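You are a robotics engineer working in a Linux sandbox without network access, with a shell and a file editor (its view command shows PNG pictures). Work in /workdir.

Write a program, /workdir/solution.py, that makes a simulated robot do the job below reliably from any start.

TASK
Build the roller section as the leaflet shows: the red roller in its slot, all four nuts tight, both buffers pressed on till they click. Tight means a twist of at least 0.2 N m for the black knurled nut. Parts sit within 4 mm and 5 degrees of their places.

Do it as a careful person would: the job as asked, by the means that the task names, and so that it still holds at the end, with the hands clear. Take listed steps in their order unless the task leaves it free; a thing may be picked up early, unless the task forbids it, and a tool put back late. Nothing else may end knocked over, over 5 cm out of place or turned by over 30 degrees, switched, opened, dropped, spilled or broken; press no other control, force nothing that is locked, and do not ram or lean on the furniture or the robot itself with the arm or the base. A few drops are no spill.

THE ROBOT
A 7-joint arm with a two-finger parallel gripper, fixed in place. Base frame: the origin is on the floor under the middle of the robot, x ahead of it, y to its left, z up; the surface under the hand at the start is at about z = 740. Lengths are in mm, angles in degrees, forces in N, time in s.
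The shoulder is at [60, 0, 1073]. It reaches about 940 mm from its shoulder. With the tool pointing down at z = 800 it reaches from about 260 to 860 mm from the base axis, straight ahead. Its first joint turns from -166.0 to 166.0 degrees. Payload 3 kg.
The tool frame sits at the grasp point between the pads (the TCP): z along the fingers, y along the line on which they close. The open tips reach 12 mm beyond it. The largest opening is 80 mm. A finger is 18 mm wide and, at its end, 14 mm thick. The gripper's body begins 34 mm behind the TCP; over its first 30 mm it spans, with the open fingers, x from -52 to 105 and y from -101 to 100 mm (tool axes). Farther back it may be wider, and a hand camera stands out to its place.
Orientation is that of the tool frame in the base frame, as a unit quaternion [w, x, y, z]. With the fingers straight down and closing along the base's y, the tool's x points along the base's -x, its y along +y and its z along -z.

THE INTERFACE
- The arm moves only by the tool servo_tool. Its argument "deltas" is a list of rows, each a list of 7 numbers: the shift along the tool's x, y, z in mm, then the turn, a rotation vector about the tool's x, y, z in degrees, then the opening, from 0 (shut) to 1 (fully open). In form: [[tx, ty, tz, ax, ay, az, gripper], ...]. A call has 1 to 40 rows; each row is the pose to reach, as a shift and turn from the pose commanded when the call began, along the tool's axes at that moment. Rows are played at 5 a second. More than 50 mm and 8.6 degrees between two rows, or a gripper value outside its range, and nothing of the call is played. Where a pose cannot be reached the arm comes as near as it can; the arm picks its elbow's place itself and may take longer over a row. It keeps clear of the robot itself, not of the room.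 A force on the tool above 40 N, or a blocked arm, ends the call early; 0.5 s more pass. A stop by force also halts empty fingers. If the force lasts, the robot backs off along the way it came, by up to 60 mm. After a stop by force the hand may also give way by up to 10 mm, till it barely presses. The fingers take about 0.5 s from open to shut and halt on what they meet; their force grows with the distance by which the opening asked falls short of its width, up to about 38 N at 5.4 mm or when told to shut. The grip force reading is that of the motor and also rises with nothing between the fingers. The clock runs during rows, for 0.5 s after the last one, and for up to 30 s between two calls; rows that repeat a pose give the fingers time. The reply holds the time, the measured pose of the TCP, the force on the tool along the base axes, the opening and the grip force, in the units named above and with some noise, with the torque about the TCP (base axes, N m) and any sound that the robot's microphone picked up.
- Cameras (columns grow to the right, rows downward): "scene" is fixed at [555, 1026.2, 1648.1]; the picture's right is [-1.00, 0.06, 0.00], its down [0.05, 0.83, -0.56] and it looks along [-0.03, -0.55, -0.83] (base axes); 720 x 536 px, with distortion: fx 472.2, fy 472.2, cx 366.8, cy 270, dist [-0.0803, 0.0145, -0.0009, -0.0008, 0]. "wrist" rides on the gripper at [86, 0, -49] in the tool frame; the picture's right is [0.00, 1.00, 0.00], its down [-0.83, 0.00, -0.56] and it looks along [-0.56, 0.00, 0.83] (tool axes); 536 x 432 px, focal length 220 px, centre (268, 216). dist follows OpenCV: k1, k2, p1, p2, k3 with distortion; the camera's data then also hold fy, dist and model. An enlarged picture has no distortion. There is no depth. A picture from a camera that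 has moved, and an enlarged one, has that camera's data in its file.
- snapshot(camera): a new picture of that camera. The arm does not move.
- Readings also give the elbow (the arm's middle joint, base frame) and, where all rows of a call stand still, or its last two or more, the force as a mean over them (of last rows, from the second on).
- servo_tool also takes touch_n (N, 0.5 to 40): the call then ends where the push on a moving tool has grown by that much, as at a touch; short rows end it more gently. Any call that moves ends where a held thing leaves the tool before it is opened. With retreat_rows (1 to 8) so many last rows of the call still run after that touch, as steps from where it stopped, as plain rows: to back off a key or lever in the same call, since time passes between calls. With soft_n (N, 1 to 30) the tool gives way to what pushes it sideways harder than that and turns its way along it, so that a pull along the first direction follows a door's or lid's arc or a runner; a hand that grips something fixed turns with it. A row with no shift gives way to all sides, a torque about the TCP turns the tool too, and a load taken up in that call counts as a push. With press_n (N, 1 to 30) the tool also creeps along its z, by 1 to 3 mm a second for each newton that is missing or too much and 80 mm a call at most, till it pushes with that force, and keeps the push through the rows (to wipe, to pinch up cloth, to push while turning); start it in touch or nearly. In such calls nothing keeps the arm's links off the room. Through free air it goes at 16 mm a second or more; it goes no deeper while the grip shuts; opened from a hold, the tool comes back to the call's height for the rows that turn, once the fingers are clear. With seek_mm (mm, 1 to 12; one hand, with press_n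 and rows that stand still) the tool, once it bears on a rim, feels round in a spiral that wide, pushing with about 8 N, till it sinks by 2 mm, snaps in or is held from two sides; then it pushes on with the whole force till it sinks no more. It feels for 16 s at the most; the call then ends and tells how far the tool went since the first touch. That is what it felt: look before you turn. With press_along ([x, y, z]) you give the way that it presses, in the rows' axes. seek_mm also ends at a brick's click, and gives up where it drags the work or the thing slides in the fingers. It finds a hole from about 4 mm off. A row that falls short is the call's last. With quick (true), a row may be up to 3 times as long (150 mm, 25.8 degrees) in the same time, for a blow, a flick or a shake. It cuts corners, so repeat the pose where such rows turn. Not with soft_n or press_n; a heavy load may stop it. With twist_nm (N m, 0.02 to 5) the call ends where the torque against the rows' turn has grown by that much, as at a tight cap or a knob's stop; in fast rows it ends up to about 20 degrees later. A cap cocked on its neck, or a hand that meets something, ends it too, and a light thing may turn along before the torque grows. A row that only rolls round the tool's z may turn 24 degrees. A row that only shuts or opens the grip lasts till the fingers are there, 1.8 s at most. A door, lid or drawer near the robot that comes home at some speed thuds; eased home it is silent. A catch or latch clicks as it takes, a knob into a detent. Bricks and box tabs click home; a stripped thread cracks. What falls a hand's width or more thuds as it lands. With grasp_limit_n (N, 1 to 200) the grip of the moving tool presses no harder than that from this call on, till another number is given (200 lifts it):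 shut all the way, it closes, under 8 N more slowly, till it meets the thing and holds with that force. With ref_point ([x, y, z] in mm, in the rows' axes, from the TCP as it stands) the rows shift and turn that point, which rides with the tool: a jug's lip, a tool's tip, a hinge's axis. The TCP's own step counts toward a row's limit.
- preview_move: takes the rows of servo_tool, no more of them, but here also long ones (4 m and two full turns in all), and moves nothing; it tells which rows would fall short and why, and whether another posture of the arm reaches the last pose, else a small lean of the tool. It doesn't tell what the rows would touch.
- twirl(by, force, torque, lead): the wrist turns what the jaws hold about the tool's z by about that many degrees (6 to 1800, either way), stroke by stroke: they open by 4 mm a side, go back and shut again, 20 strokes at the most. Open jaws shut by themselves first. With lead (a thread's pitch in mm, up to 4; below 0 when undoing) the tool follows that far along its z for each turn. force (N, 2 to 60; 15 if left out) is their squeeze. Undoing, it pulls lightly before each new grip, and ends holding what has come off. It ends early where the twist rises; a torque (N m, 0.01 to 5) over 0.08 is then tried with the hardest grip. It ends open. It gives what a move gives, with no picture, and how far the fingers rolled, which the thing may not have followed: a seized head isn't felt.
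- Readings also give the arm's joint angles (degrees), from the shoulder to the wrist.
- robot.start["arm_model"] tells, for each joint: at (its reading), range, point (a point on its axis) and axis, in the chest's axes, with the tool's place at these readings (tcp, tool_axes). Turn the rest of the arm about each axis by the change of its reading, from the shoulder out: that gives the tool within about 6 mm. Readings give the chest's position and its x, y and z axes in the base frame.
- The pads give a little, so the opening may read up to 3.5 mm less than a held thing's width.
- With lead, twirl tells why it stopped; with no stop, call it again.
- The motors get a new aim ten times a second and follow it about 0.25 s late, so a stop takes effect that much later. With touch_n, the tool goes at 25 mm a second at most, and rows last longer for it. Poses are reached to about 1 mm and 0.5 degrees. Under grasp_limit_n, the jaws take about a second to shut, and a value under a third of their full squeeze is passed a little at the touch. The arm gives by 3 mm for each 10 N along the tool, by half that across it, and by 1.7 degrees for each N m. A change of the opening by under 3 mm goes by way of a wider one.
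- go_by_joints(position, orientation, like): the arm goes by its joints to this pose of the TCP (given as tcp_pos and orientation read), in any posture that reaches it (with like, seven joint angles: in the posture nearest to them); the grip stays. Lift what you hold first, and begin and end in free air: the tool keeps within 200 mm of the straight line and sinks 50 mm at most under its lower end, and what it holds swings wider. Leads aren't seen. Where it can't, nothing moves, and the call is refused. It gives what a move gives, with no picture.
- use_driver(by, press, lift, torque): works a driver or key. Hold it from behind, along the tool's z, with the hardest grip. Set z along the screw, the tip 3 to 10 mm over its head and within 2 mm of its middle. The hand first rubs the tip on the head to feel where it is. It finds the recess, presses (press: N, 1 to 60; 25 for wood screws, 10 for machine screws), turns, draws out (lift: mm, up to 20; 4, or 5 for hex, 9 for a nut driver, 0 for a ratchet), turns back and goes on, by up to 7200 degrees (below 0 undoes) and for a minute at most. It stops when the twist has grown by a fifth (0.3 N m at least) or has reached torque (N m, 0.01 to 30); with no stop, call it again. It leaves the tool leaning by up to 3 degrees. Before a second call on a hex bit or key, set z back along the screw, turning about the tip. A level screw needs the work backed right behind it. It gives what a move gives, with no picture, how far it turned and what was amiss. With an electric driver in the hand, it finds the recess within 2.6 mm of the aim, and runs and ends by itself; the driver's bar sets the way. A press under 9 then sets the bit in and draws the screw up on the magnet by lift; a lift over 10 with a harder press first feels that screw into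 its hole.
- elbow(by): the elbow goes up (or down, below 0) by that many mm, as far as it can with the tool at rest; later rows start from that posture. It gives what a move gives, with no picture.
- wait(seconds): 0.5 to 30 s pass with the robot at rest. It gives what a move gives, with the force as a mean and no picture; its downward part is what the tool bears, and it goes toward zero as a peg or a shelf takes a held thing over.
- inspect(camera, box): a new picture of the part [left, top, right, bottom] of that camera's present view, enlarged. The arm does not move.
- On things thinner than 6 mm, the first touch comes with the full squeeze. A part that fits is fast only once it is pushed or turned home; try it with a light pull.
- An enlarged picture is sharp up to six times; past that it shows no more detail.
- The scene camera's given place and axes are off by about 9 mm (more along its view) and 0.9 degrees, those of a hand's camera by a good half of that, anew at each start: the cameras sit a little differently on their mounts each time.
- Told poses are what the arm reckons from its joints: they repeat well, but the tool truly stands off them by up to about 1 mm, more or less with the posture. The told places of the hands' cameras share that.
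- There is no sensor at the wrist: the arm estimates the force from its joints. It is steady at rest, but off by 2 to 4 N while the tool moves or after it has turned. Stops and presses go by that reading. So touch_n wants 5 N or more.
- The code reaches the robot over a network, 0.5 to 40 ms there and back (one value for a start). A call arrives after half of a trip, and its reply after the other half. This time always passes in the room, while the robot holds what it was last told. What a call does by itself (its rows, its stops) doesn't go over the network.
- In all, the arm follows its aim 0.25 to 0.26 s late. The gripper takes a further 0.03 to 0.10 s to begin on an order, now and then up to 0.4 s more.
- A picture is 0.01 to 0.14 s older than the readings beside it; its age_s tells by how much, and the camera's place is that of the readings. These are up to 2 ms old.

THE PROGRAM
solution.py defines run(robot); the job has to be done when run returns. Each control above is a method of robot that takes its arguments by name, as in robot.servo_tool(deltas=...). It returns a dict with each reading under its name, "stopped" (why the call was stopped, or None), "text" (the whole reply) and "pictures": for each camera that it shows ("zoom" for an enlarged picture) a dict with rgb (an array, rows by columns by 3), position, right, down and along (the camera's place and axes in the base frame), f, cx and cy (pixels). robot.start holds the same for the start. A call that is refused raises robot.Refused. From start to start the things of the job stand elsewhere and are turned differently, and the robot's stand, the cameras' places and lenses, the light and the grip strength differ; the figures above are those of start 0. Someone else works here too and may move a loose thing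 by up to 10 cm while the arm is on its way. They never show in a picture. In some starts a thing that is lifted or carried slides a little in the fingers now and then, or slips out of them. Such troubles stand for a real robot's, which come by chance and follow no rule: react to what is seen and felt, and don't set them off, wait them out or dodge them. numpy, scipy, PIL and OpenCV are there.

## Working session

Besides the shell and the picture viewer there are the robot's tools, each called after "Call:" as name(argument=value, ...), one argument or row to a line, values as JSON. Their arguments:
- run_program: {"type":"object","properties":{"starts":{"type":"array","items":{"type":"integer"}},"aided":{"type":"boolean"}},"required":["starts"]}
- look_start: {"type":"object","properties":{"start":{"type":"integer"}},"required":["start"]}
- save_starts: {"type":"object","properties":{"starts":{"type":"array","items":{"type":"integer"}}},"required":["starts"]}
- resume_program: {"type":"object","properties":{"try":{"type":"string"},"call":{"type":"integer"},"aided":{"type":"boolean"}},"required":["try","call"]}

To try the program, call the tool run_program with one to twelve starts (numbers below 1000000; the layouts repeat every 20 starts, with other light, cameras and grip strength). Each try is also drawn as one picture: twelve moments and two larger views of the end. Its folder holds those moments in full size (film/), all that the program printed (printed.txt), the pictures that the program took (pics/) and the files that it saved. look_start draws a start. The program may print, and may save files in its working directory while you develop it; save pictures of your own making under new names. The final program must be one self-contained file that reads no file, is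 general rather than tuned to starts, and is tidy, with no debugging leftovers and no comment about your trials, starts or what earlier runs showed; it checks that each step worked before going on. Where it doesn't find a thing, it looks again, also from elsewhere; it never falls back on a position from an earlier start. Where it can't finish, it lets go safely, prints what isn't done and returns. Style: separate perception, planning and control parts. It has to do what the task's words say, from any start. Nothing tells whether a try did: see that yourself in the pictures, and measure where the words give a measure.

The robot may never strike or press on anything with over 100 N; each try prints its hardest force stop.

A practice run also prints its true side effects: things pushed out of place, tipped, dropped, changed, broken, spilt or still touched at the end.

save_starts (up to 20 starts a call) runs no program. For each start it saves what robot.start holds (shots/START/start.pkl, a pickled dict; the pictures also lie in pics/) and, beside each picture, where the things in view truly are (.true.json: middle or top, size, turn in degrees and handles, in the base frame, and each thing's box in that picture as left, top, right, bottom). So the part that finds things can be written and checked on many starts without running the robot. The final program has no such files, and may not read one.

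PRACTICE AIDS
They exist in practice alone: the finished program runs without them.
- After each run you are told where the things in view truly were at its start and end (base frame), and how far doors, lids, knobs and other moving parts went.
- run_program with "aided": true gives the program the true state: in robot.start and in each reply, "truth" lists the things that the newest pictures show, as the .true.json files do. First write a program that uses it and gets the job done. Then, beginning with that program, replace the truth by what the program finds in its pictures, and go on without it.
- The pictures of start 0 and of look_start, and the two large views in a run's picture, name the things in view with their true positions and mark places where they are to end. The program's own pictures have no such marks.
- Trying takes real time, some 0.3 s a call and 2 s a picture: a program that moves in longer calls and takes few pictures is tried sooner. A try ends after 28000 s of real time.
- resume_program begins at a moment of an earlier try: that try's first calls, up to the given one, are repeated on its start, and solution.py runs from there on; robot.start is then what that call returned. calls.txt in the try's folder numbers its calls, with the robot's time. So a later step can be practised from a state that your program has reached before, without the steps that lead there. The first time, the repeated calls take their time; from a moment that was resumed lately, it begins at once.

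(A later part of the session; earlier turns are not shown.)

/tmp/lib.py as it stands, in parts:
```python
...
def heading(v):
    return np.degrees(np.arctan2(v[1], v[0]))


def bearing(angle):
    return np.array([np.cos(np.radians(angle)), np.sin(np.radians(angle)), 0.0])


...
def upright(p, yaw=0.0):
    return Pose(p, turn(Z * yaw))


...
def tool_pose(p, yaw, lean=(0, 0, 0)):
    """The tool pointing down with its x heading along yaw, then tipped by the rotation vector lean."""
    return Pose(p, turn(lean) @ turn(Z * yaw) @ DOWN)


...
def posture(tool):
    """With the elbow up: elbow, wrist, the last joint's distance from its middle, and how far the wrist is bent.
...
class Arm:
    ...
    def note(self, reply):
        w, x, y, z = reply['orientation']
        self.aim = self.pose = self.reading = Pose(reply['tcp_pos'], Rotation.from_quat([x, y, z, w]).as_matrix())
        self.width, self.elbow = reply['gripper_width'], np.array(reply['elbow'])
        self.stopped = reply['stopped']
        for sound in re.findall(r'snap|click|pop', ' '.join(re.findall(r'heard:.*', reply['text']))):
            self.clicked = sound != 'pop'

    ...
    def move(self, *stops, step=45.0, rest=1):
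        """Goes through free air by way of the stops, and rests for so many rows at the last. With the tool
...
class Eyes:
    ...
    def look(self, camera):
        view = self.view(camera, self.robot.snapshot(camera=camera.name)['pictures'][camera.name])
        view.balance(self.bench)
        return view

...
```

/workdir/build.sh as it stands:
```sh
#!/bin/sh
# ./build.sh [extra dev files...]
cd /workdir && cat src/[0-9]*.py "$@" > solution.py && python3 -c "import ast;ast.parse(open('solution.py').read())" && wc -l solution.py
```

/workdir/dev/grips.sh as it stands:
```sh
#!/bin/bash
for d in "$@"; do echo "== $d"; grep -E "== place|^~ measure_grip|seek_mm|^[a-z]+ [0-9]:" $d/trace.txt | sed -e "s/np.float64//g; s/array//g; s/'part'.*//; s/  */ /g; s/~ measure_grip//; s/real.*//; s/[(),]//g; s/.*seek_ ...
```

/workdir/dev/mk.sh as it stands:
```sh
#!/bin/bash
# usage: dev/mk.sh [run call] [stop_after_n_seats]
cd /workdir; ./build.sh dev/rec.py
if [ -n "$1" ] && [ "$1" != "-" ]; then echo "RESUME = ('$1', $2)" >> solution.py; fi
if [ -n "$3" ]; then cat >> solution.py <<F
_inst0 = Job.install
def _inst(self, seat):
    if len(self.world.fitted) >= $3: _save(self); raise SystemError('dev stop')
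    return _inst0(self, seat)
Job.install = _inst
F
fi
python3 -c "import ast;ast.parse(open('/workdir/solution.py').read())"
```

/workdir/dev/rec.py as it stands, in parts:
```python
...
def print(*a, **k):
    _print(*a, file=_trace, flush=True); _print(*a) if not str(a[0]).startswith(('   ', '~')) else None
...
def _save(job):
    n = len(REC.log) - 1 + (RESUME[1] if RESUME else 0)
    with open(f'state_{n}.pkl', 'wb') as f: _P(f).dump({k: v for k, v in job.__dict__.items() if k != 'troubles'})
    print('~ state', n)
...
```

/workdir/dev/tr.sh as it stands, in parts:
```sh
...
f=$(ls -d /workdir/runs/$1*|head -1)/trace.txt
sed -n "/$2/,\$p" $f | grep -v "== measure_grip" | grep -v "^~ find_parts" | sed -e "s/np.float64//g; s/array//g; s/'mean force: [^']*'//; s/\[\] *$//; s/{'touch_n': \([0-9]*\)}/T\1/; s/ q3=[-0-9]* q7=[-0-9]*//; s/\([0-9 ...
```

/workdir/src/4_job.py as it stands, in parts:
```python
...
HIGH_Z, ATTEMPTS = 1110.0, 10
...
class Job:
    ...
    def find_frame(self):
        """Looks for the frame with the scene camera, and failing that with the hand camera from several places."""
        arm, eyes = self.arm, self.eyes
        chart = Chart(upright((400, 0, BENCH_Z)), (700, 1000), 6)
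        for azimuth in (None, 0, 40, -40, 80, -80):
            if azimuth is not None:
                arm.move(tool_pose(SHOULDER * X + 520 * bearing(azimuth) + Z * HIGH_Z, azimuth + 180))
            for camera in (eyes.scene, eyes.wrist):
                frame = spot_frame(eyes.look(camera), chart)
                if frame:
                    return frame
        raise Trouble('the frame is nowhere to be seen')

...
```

View /tmp/a.png

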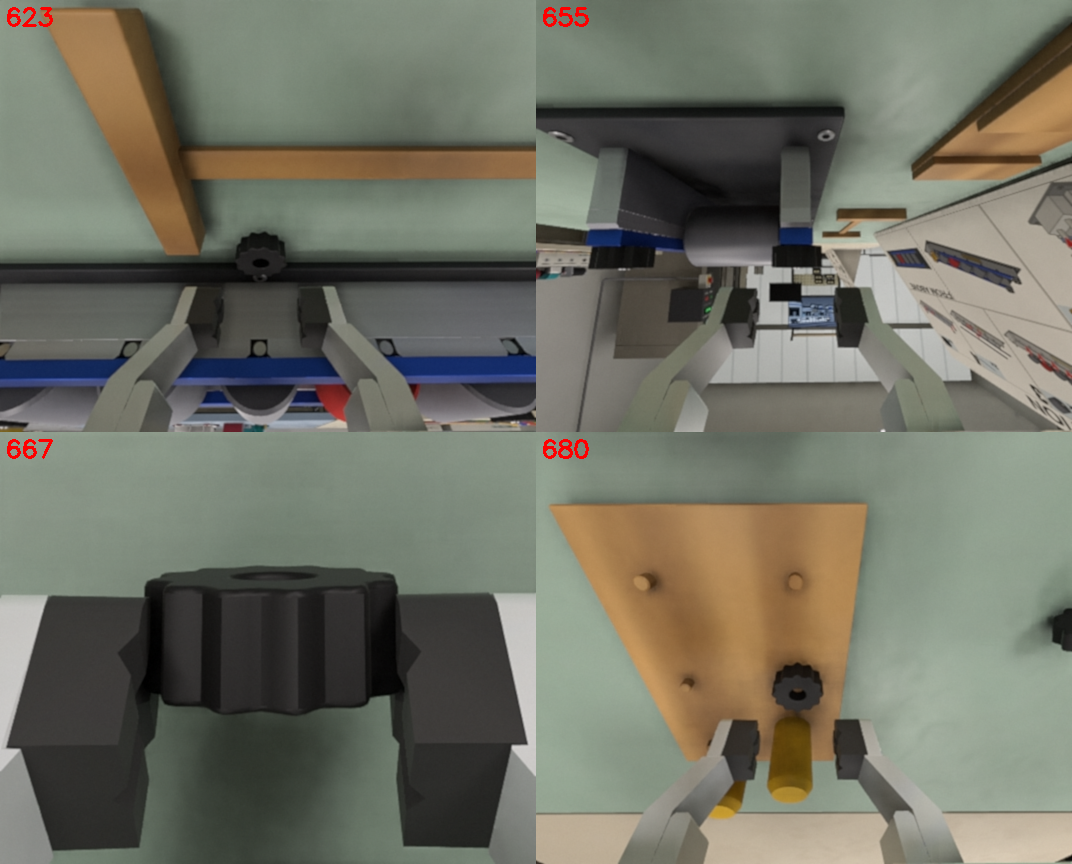

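```bash
cd /workdir; sed -n 80,110p dev/rec.py; cat > solution.py <<'E'
def run(robot):
    print(robot.start['text'])
E
```

```text
class _U(_pk.Unpickler):
    def persistent_load(s, n): return globals()[n]
_CLS = {k for k, v in list(globals().items()) if isinstance(v, type) and v.__module__ == Job.__module__}
_fetch0, _begin0, _tight0 = Job.find_part, Job.begin, Job.tighten
RESUME = None
def _save(job):
    n = len(REC.log) - 1 + (RESUME[1] if RESUME else 0)
    with open(f'state_{n}.pkl', 'wb') as f: _P(f).dump({k: v for k, v in job.__dict__.items() if k != 'troubles'})
    print('~ state', n)
def _fetch(self, seat):
    _save(self); return _fetch0(self, seat)
def _begin(self):
    if not RESUME: return _begin0(self)
def _init(self, robot, _i=Job.__init__):
    if not RESUME: return _i(self, robot)
    import glob as _g
    self.__dict__.update(_U(open(_g.glob(f'/workdir/runs/{RESUME[0]}/state_{RESUME[1]}.pkl')[0], 'rb')).load())
    self.troubles = (Trouble, robot.Refused)
    self.arm.clicked = False
    w = self.world
    if w.wood.gaps.ndim == 2:
        broad = cv2.morphologyEx((w.wood.gaps <= 0).astype(np.uint8), cv2.MORPH_OPEN, np.ones((1, 7))) > 0
        w.wood.gaps = np.dstack([w.wood.chart.gaps(broad), w.wood.gaps])
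    for p in self.world.loose: p.sided = p.sided or p.kind is BUFFER
Job.find_part, Job.begin, Job.__init__ = _fetch, _begin, _init
Part.sided = False
```

```bash
cd /workdir; dev/mk.sh; cat >> solution.py <<'E'

_ts = Job.take_stock
def _stock(self, views):
    if not self.world.fitted:
        self.world.fitted = [s.part for s in self.seats[:9]]; self.started = self.seats[9]
    _ts(self, views)
Job.take_stock = _stock
_tuw = true_up_wrist
def true_up_wrist(*a):
    f, seen = _tuw(*a); return f, 1.0
_inst0 = Job.install
def _inst(self, seat):
    if len(self.world.fitted) >= 10: _save(self); raise SystemError('dev stop')
    return _inst0(self, seat)
Job.install = _inst
_run1 = run
def run(robot):
    print(robot.start['text'])
    j = json_pics(robot)
    _run1(robot)
def json_pics(robot):
    pics = dict(robot.snapshot(camera='scene')['pictures']); pics.update(robot.snapshot(camera='wrist')['pictures'])
    robot.start['pictures'] = pics
E
echo ok
```

```text
2039 solution.py
ok
```

Call:
resume_program(
  try="053_start145",
  call=598,
)

```text
start 145: the program ran to its end; ended at 1057 s after 35 calls; force stops 0; side effects: none; picture: runs/059_start145/film.png
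truly, at the start (base frame, mm): grey drum roller middle [695.0, 90.0, 770.0], turned 135.0 degrees; grey drum roller middle [599.0, 186.0, 770.0], turned 135.0 degrees; grey drum roller middle [827.0, 170.0, 770.0], turned 135.0 degrees; red brake roller middle [647.0, 138.0, 770.0], turned 135.0 degrees; grey drum roller middle [779.0, 218.0, 770.0], turned 135.0 degrees; blue keeper bar middle [436.0, 417.0, 758.0], turned 138.0 degrees; blue keeper bar middle [393.0, 373.0, 758.0], turned 135.0 degrees; black knurled nut middle [383.0, 671.0, 753.0], turned 135.0 degrees; black knurled nut middle [337.0, 727.0, 753.0], turned 131.0 degrees; yellow end buffer middle [289.0, 743.0, 768.0], turned 131.0 degrees; black knurled nut middle [340.0, 629.0, 753.0], turned 135.0 degrees; black knurled nut middle [301.0, 668.0, 753.0], turned 135.0 degrees; yellow end buffer middle [274.0, 700.0, 768.0], turned 139.0 degrees; leaflet middle [340.0, 220.0, 873.0], turned 135.0 degrees
truly, at the end (base frame, mm): grey drum roller middle [650.0, 349.0, 782.0], turned 135.0 degrees; grey drum roller middle [605.0, 394.0, 782.0], turned 135.0 degrees; grey drum roller middle [559.0, 440.0, 782.0], turned 135.0 degrees; red brake roller middle [514.0, 485.0, 782.0], turned 135.0 degrees; grey drum roller middle [469.0, 530.0, 782.0], turned 135.0 degrees; blue keeper bar middle [591.0, 471.0, 790.0], turned 135.0 degrees; blue keeper bar middle [526.0, 406.0, 791.0], turned 135.0 degrees; black knurled nut middle [722.0, 339.0, 800.0], turned 114.0 degrees; black knurled nut middle [459.0, 602.0, 800.0], turned 108.0 degrees; yellow end buffer middle [288.0, 744.0, 768.0], turned 131.0 degrees; black knurled nut middle [658.0, 275.0, 800.0], turned -175.0 degrees; black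 knurled nut middle [301.0, 668.0, 753.0], turned 135.0 degrees; yellow end buffer middle [274.0, 700.0, 768.0], turned 139.0 degrees; leaflet middle [340.0, 220.0, 873.0], turned 135.0 degrees
clock: 988.9
tcp_pos: [657.7, 274.9, 878.1]
orientation: [-0.001, 0.999, -0.046, 0.0]
force: [0.9, 0.6, 1.3]
mean force: [0.78, 0.42, 1.57]
moment: [-0.07, 0.15, -0.03]
gripper_width: 31.8
gripper_force: 0.0
joint angles: [8.2, 33.8, 18.3, 102.1, -13.9, 46.2, -141.5]
elbow: [294.9, 60.0, 1291.9]
joints allow a turn about the tool's z of: [300.0, -90.0]
chest position: [-0.0, -0.0, 1072.8]
chest axes: [[1.0, 0.0, 0.0], [0.0, 1.0, 0.0], [0.0, 0.0, 1.0]]
looking round: a move fell short
Stopped: a move fell short. Not done: everything.
real time 61.53103804588318
```

```bash
cd /workdir; grep -v "^~  " runs/059_start145/trace.txt | sed -n 13,50p | sed -e "s/'mean force: [^']*'//; s/np.float64//g; s/array//g" | cut -c1-230
```

```text
chest axes: [[1.0, 0.0, 0.0], [0.0, 1.0, 0.0], [0.0, 0.0, 1.0]]
   #1 servo n=9  p=[658.3, 276.5, 1110.2] F=[1.0, 0.1, 1.0] M=-0.01 w=80.0 q3=21 q7=-146 t=991.3 
   #4 servo n=22  p=[582.9, 12.5, 1109.6] F=[2.5, -2.8, 2.2] M=0.17 w=80.0 q3=4 q7=-7 t=999.2 
   #5 servo n=3  p=[580.4, -0.1, 1109.7] F=[2.7, -2.4, 0.9] M=0.22 w=80.0 q3=4 q7=-0 t=1000.4 
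   #8 servo n=11  p=[458.2, 334.5, 1109.9] F=[1.0, -3.5, -0.4] M=0.15 w=80.0 q3=23 q7=-2 t=1005.9 
   #11 servo n=18  p=[457.8, -334.4, 1109.9] F=[2.5, -4.8, 2.5] M=0.13 w=80.0 q3=-18 q7=2 t=1012.3 
   #14 servo n=24  p=[149.5, 511.7, 1110.0] F=[-0.3, -1.9, 1.1] M=0.14 w=80.0 q3=49 q7=-6 t=1020.2 
   #17 servo n=26  p=[151.9, 22.8, 1109.4] F=[1.3, -2.8, 2.7] M=0.11 w=80.0 q3=2 q7=6 t=1025.9 ['out of reach, approached as far as the arm can: row 13 (row 13: joint 2 at its end (1 is at the shoulder); short by 45.0 mm and 7.0 d
looking round: a move fell short
   #18 servo n=2  p=[152.0, 22.7, 1110.6] F=[2.1, -3.1, 2.3] M=0.11 w=80.0 q3=2 q7=6 t=1026.8 
   #21 servo n=13  p=[579.9, -0.8, 1111.5] F=[3.2, -4.3, 3.3] M=0.1 w=80.0 q3=-6 q7=1 t=1032.5 
   #24 servo n=11  p=[458.1, 334.7, 1110.5] F=[0.7, -3.4, 3.7] M=0.0 w=80.0 q3=14 q7=-2 t=1037.7 
   #27 servo n=18  p=[457.0, -334.7, 1109.6] F=[4.2, -4.2, 3.9] M=0.12 w=80.0 q3=-26 q7=3 t=1044.0 
   #30 servo n=24  p=[150.2, 512.4, 1111.0] F=[0.9, -1.4, 1.3] M=0.22 w=80.0 q3=39 q7=-4 t=1051.7 
   #33 servo n=26  p=[151.0, 23.7, 1110.2] F=[2.7, -3.8, 0.3] M=0.1 w=80.0 q3=-1 q7=13 t=1057.5 ['out of reach, approached as far as the arm can: row 13 (row 13: joint 2 at its end (1 is at the shoulder); short by 45.0 mm and 7.0 
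Stopped: a move fell short. Not done: everything.
real time 61.53103804588318
```

```bash
cd /workdir; python3 - <<'E'
p='src/4_job.py'; s=open(p).read()
old='''        for azimuth in (None, 0, 40, -40, 80, -80):
            if azimuth is not None:
                arm.move(tool_pose(SHOULDER * X + 520 * bearing(azimuth) + Z * HIGH_Z, azimuth + 180))
'''
new='''        for azimuth in (None, 0, 40, 80, -40, -80):
            if azimuth is not None:
                arc = np.linspace(heading(arm.pose.p - SHOULDER), azimuth, 4)[1:]
                arm.move(*[tool_pose(SHOULDER * X + 520 * bearing(angle) + Z * HIGH_Z, angle + 180) for angle in arc])
'''
assert s.count(old)==1
open(p,'w').write(s.replace(old,new))
E
cat > dev/midway.py <<'E'

_ts = Job.take_stock
def _stock(self, views):
    if not self.world.fitted:
        self.world.fitted = [s.part for s in self.seats[:9]]; self.started = self.seats[9]
    _ts(self, views)
Job.take_stock = _stock
_tuw = true_up_wrist
def true_up_wrist(*a):
    f, seen = _tuw(*a); return f, 1.0
_ff = Job.find_frame
def _find(self):
    if SWEEP:
        try: _ff(self)
        except Trouble as t: print('sweep:', t)
        self.arm.move(*[tool_pose(SHOULDER * X + 520 * bearing(a) + Z * HIGH_Z, a + 180) for a in (-40, 0, 40)])
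    self.eyes.look(self.eyes.scene); self.eyes.look(self.eyes.wrist)
    return upright((558.7, 438.7, 740), 135)
Job.find_frame = _find
_inst0 = Job.install
def _inst(self, seat):
    if len(self.world.fitted) >= 10: _save(self); raise SystemError('dev stop')
    return _inst0(self, seat)
Job.install = _inst
_run1 = run
def run(robot):
    pics = dict(robot.snapshot(camera='scene')['pictures']); pics.update(robot.snapshot(camera='wrist')['pictures'])
    robot.start['pictures'] = pics
    _run1(robot)
E
dev/mk.sh; cat dev/midway.py >> solution.py; echo "SWEEP=True" >> solution.py
```

```text
2040 solution.py
```

Call:
resume_program(
  try="053_start145",
  call=598,
)

```text
start 145: the program ran to its end; ended at 1571 s after 211 calls; force stops 0; side effects: none; picture: runs/060_start145/film.png
truly, at the start (base frame, mm): grey drum roller middle [695.0, 90.0, 770.0], turned 135.0 degrees; grey drum roller middle [599.0, 186.0, 770.0], turned 135.0 degrees; grey drum roller middle [827.0, 170.0, 770.0], turned 135.0 degrees; red brake roller middle [647.0, 138.0, 770.0], turned 135.0 degrees; grey drum roller middle [779.0, 218.0, 770.0], turned 135.0 degrees; blue keeper bar middle [436.0, 417.0, 758.0], turned 138.0 degrees; blue keeper bar middle [393.0, 373.0, 758.0], turned 135.0 degrees; black knurled nut middle [383.0, 671.0, 753.0], turned 135.0 degrees; black knurled nut middle [337.0, 727.0, 753.0], turned 131.0 degrees; yellow end buffer middle [289.0, 743.0, 768.0], turned 131.0 degrees; black knurled nut middle [340.0, 629.0, 753.0], turned 135.0 degrees; black knurled nut middle [301.0, 668.0, 753.0], turned 135.0 degrees; yellow end buffer middle [274.0, 700.0, 768.0], turned 139.0 degrees; leaflet middle [340.0, 220.0,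 873.0], turned 135.0 degrees
truly, at the end (base frame, mm): grey drum roller middle [650.0, 349.0, 782.0], turned 135.0 degrees; grey drum roller middle [605.0, 394.0, 782.0], turned 135.0 degrees; grey drum roller middle [559.0, 440.0, 782.0], turned 135.0 degrees; red brake roller middle [514.0, 485.0, 782.0], turned 135.0 degrees; grey drum roller middle [469.0, 530.0, 782.0], turned 135.0 degrees; blue keeper bar middle [591.0, 471.0, 790.0], turned 135.0 degrees; blue keeper bar middle [526.0, 406.0, 791.0], turned 135.0 degrees; black knurled nut middle [722.0, 339.0, 800.0], turned 114.0 degrees; black knurled nut middle [459.0, 602.0, 800.0], turned 108.0 degrees; yellow end buffer middle [288.0, 744.0, 768.0], turned 131.0 degrees; black knurled nut middle [658.0, 275.0, 800.0], turned -175.0 degrees; black knurled nut middle [302.0, 669.0, 753.0], turned 134.0 degrees; yellow end buffer middle [274.0, 700.0, 768.0], turned 139.0 degrees; leaflet middle [340.0, 220.0, 873.0], turned 135.0 degrees
sweep: the frame is nowhere to be seen
nut 3: nut 3 is not on its post
nut 3: the nut is not where it was
nut 3: the nut is not where it was
nut 3: the nut is not where it was
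nut 3: the nut is not where it was
nut 3: the nut is not where it was
nut 3: the nut is not where it was
nut 3: the nut is not where it was
nut 3: the nut is not where it was
nut 3: the nut is not where it was
Stopped: nut 3 could not be fitted. Not done: nut 3, nut 4, buffer 1, buffer 2.
real time 545.8176620006561
```

```bash
cd /workdir; dev/mk.sh - - 0; tail -7 solution.py
```

```text
2040 solution.py
Job.find_part, Job.begin, Job.__init__ = _fetch, _begin, _init
Part.sided = False
_inst0 = Job.install
def _inst(self, seat):
    if len(self.world.fitted) >= 0: _save(self); raise SystemError('dev stop')
    return _inst0(self, seat)
Job.install = _inst
```

Call:
resume_program(
  try="053_start145",
  call=0,
)

```text
refused: call: 1 to 991 in that try
```

Call:
run_program(
  starts=[145],
)

```text
start 145: the program ran to its end; ended at 53 s after 32 calls; force stops 0; side effects: none; picture: runs/061_start145/film.png
truly, at the start (base frame, mm): grey drum roller middle [695.0, 90.0, 770.0], turned 135.0 degrees; grey drum roller middle [599.0, 186.0, 770.0], turned 135.0 degrees; grey drum roller middle [827.0, 170.0, 770.0], turned 135.0 degrees; red brake roller middle [647.0, 138.0, 770.0], turned 135.0 degrees; grey drum roller middle [779.0, 218.0, 770.0], turned 135.0 degrees; blue keeper bar middle [436.0, 417.0, 758.0], turned 138.0 degrees; blue keeper bar middle [393.0, 373.0, 758.0], turned 135.0 degrees; black knurled nut middle [383.0, 671.0, 753.0], turned 135.0 degrees; black knurled nut middle [337.0, 727.0, 753.0], turned 131.0 degrees; yellow end buffer middle [289.0, 743.0, 768.0], turned 131.0 degrees; black knurled nut middle [340.0, 629.0, 753.0], turned 135.0 degrees; black knurled nut middle [301.0, 668.0,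 753.0], turned 135.0 degrees; yellow end buffer middle [274.0, 700.0, 768.0], turned 139.0 degrees; leaflet middle [340.0, 220.0, 873.0], turned 135.0 degrees
truly, at the end (base frame, mm): grey drum roller middle [695.0, 90.0, 770.0], turned 135.0 degrees; grey drum roller middle [599.0, 186.0, 770.0], turned 135.0 degrees; grey drum roller middle [827.0, 170.0, 770.0], turned 135.0 degrees; red brake roller middle [647.0, 138.0, 770.0], turned 135.0 degrees; grey drum roller middle [779.0, 218.0, 770.0], turned 135.0 degrees; blue keeper bar middle [436.0, 417.0, 758.0], turned 138.0 degrees; blue keeper bar middle [393.0, 373.0, 758.0], turned 135.0 degrees; black knurled nut middle [383.0, 671.0, 753.0], turned 135.0 degrees; black knurled nut middle [337.0, 727.0, 753.0], turned 131.0 degrees; yellow end buffer middle [289.0, 743.0, 768.0], turned 131.0 degrees; black knurled nut middle [340.0, 629.0, 753.0], turned 135.0 degrees; black knurled nut middle [301.0, 668.0, 753.0], turned 135.0 degrees; yellow end buffer middle [274.0, 700.0, 768.0], turned 139.0 degrees; leaflet middle [340.0, 220.0, 873.0], turned 135.0 degrees
Traceback (most recent call last):
  File "solution.py", line 1964, in run
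    try: _run(REC)
         ~~~~^^^^^
  File "solution.py", line 1930, in run
    job.build()
    ~~~~~~~~~^^
  File "solution.py", line 1905, in build
    self.install(seat)
    ~~~~~~~~~~~~^^^^^^
  File "solution.py", line 2043, in _inst
    if len(self.world.fitted) >= 0: _save(self); raise SystemError('dev stop')
                                                 ^^^^^^^^^^^^^^^^^^^^^^^^^^^^^
SystemError: dev stop

real time 43.32450461387634
```

```bash
cd /workdir; ls runs/061_start145/*.pkl; cat > dev/midway.py <<'E'

_init1 = Job.__init__
def _init2(self, robot):
    _init1(self, robot)
    w = self.world
    self.arm.note(robot.start); self.arm.opening = robot.start['gripper_width']
    w.fitted = [s.part for s in self.seats[:9]]; self.started = self.seats[9]
    nuts = sorted((p for p in w.loose if p.kind is NUT), key=lambda p: np.linalg.norm(p.pose.p - (301, 668, 753)))
    w.loose = nuts[:1] + [p for p in w.loose if p.kind is BUFFER]
    print('spots', w.spots)
Job.__init__ = _init2
_play = Arm.play
def _play2(self, poses, **g):
    ok = _play(self, poses, **g)
    if len(poses) > 4 and not g and WATCH:
        q = REC.log[-1][2]['joint angles']
        r = REC._r.snapshot(camera='scene')
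        l = [t for t in r.get('truth', []) if 'leaflet' in str(t.get('name'))]
        a = posture(self.pose)
        print('   LEAF', l and l[0].get('middle'), 'q', q, 'elbow', self.elbow, 'model', a and a[0], a and round(a[3]), 'z', self.pose.z)
    return ok
Arm.play = _play2
_t0 = Job.tighten
def _t(self, seat):
    _t.n += 1
    if _t.n > 1: raise SystemError('dev stop')
    _t0(self, seat)
_t.n = 0
Job.tighten = _t
WATCH = True
E
dev/mk.sh 061_start145 $(ls runs/061_start145/ | grep state_ | sed 's/state_//; s/.pkl//'); cat dev/midway.py >> solution.py
```

```text
runs/061_start145/log.pkl
runs/061_start145/state_31.pkl
2040 solution.py
```

```bash
cd /workdir; ls; cat build.sh; wc -l src/*; ls runs 2>/dev/null | tail -5
```

```text
backup
build.sh
dev
pics
runs
shots
solution.py
src
start0
#!/bin/sh
# ./build.sh [extra dev files...]
cd /workdir && cat src/[0-9]*.py "$@" > solution.py && python3 -c "import ast;ast.parse(open('solution.py').read())" && wc -l solution.py
  294 src/0_geometry.py
  439 src/1_perception.py
  533 src/2_planning.py
  157 src/3_control.py
  512 src/4_job.py
 1935 total
057_start152
058_start151
059_start145
060_start145
061_start145
```

```bash
cd /workdir; diff -r backup/src_053 src
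```

```text
diff -r backup/src_053/3_control.py src/3_control.py
6c6
< ROLL_STEP, STROKE = 23.9, 167.0
---
> ROLL_STEP, STROKE, RETURN_LIFT = 23.9, 167.0, 12.0
82,83c82,84
<         """One clockwise stroke of the wrist: grips at start, turns, opens and turns back. Returns how far it
<         turned and, for a gentle stroke, whether the pads rode up on the knurls of a nut that would not follow."""
---
>         """One clockwise stroke of the wrist: grips at start, turns, opens and turns back, lifted clear of the pins.
>         Returns how far it turned and, for a gentle stroke, whether the pads rode up on the knurls of a nut that
>         would not follow."""
96c97,98
<         if not self.roll([0, *np.linspace(0, -turned, int(abs(turned) / ROLL_STEP) + 2)]):
---
>         back = np.linspace(0, -turned, int(abs(turned) / ROLL_STEP) + 2)
>         if not self.roll([0, 0, *back, -turned, -turned], RETURN_LIFT * np.r_[0, 0, np.ones(len(back)), 0.4, 0]):
109,110c111,113
<     def roll(self, angles, **guards):
<         return self.play([self.aim @ Pose(R=turn(Z * angle)) for angle in angles], **guards)
---
>     def roll(self, angles, lifts=0, **guards):
>         steps = [Pose(-Z * lift, turn(Z * angle)) for angle, lift in np.broadcast(angles, lifts)]
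>         return self.play([self.aim @ step for step in steps], **guards)
diff -r backup/src_053/4_job.py src/4_job.py
56c56
<         for azimuth in (None, 0, 40, -40, 80, -80):
---
>         for azimuth in (None, 0, 40, 80, -40, -80):
58c58,59
<                 arm.move(tool_pose(SHOULDER * X + 520 * bearing(azimuth) + Z * HIGH_Z, azimuth + 180))
---
>                 arc = np.linspace(heading(arm.pose.p - SHOULDER), azimuth, 4)[1:]
>                 arm.move(*[tool_pose(SHOULDER * X + 520 * bearing(angle) + Z * HIGH_Z, angle + 180) for angle in arc])
```

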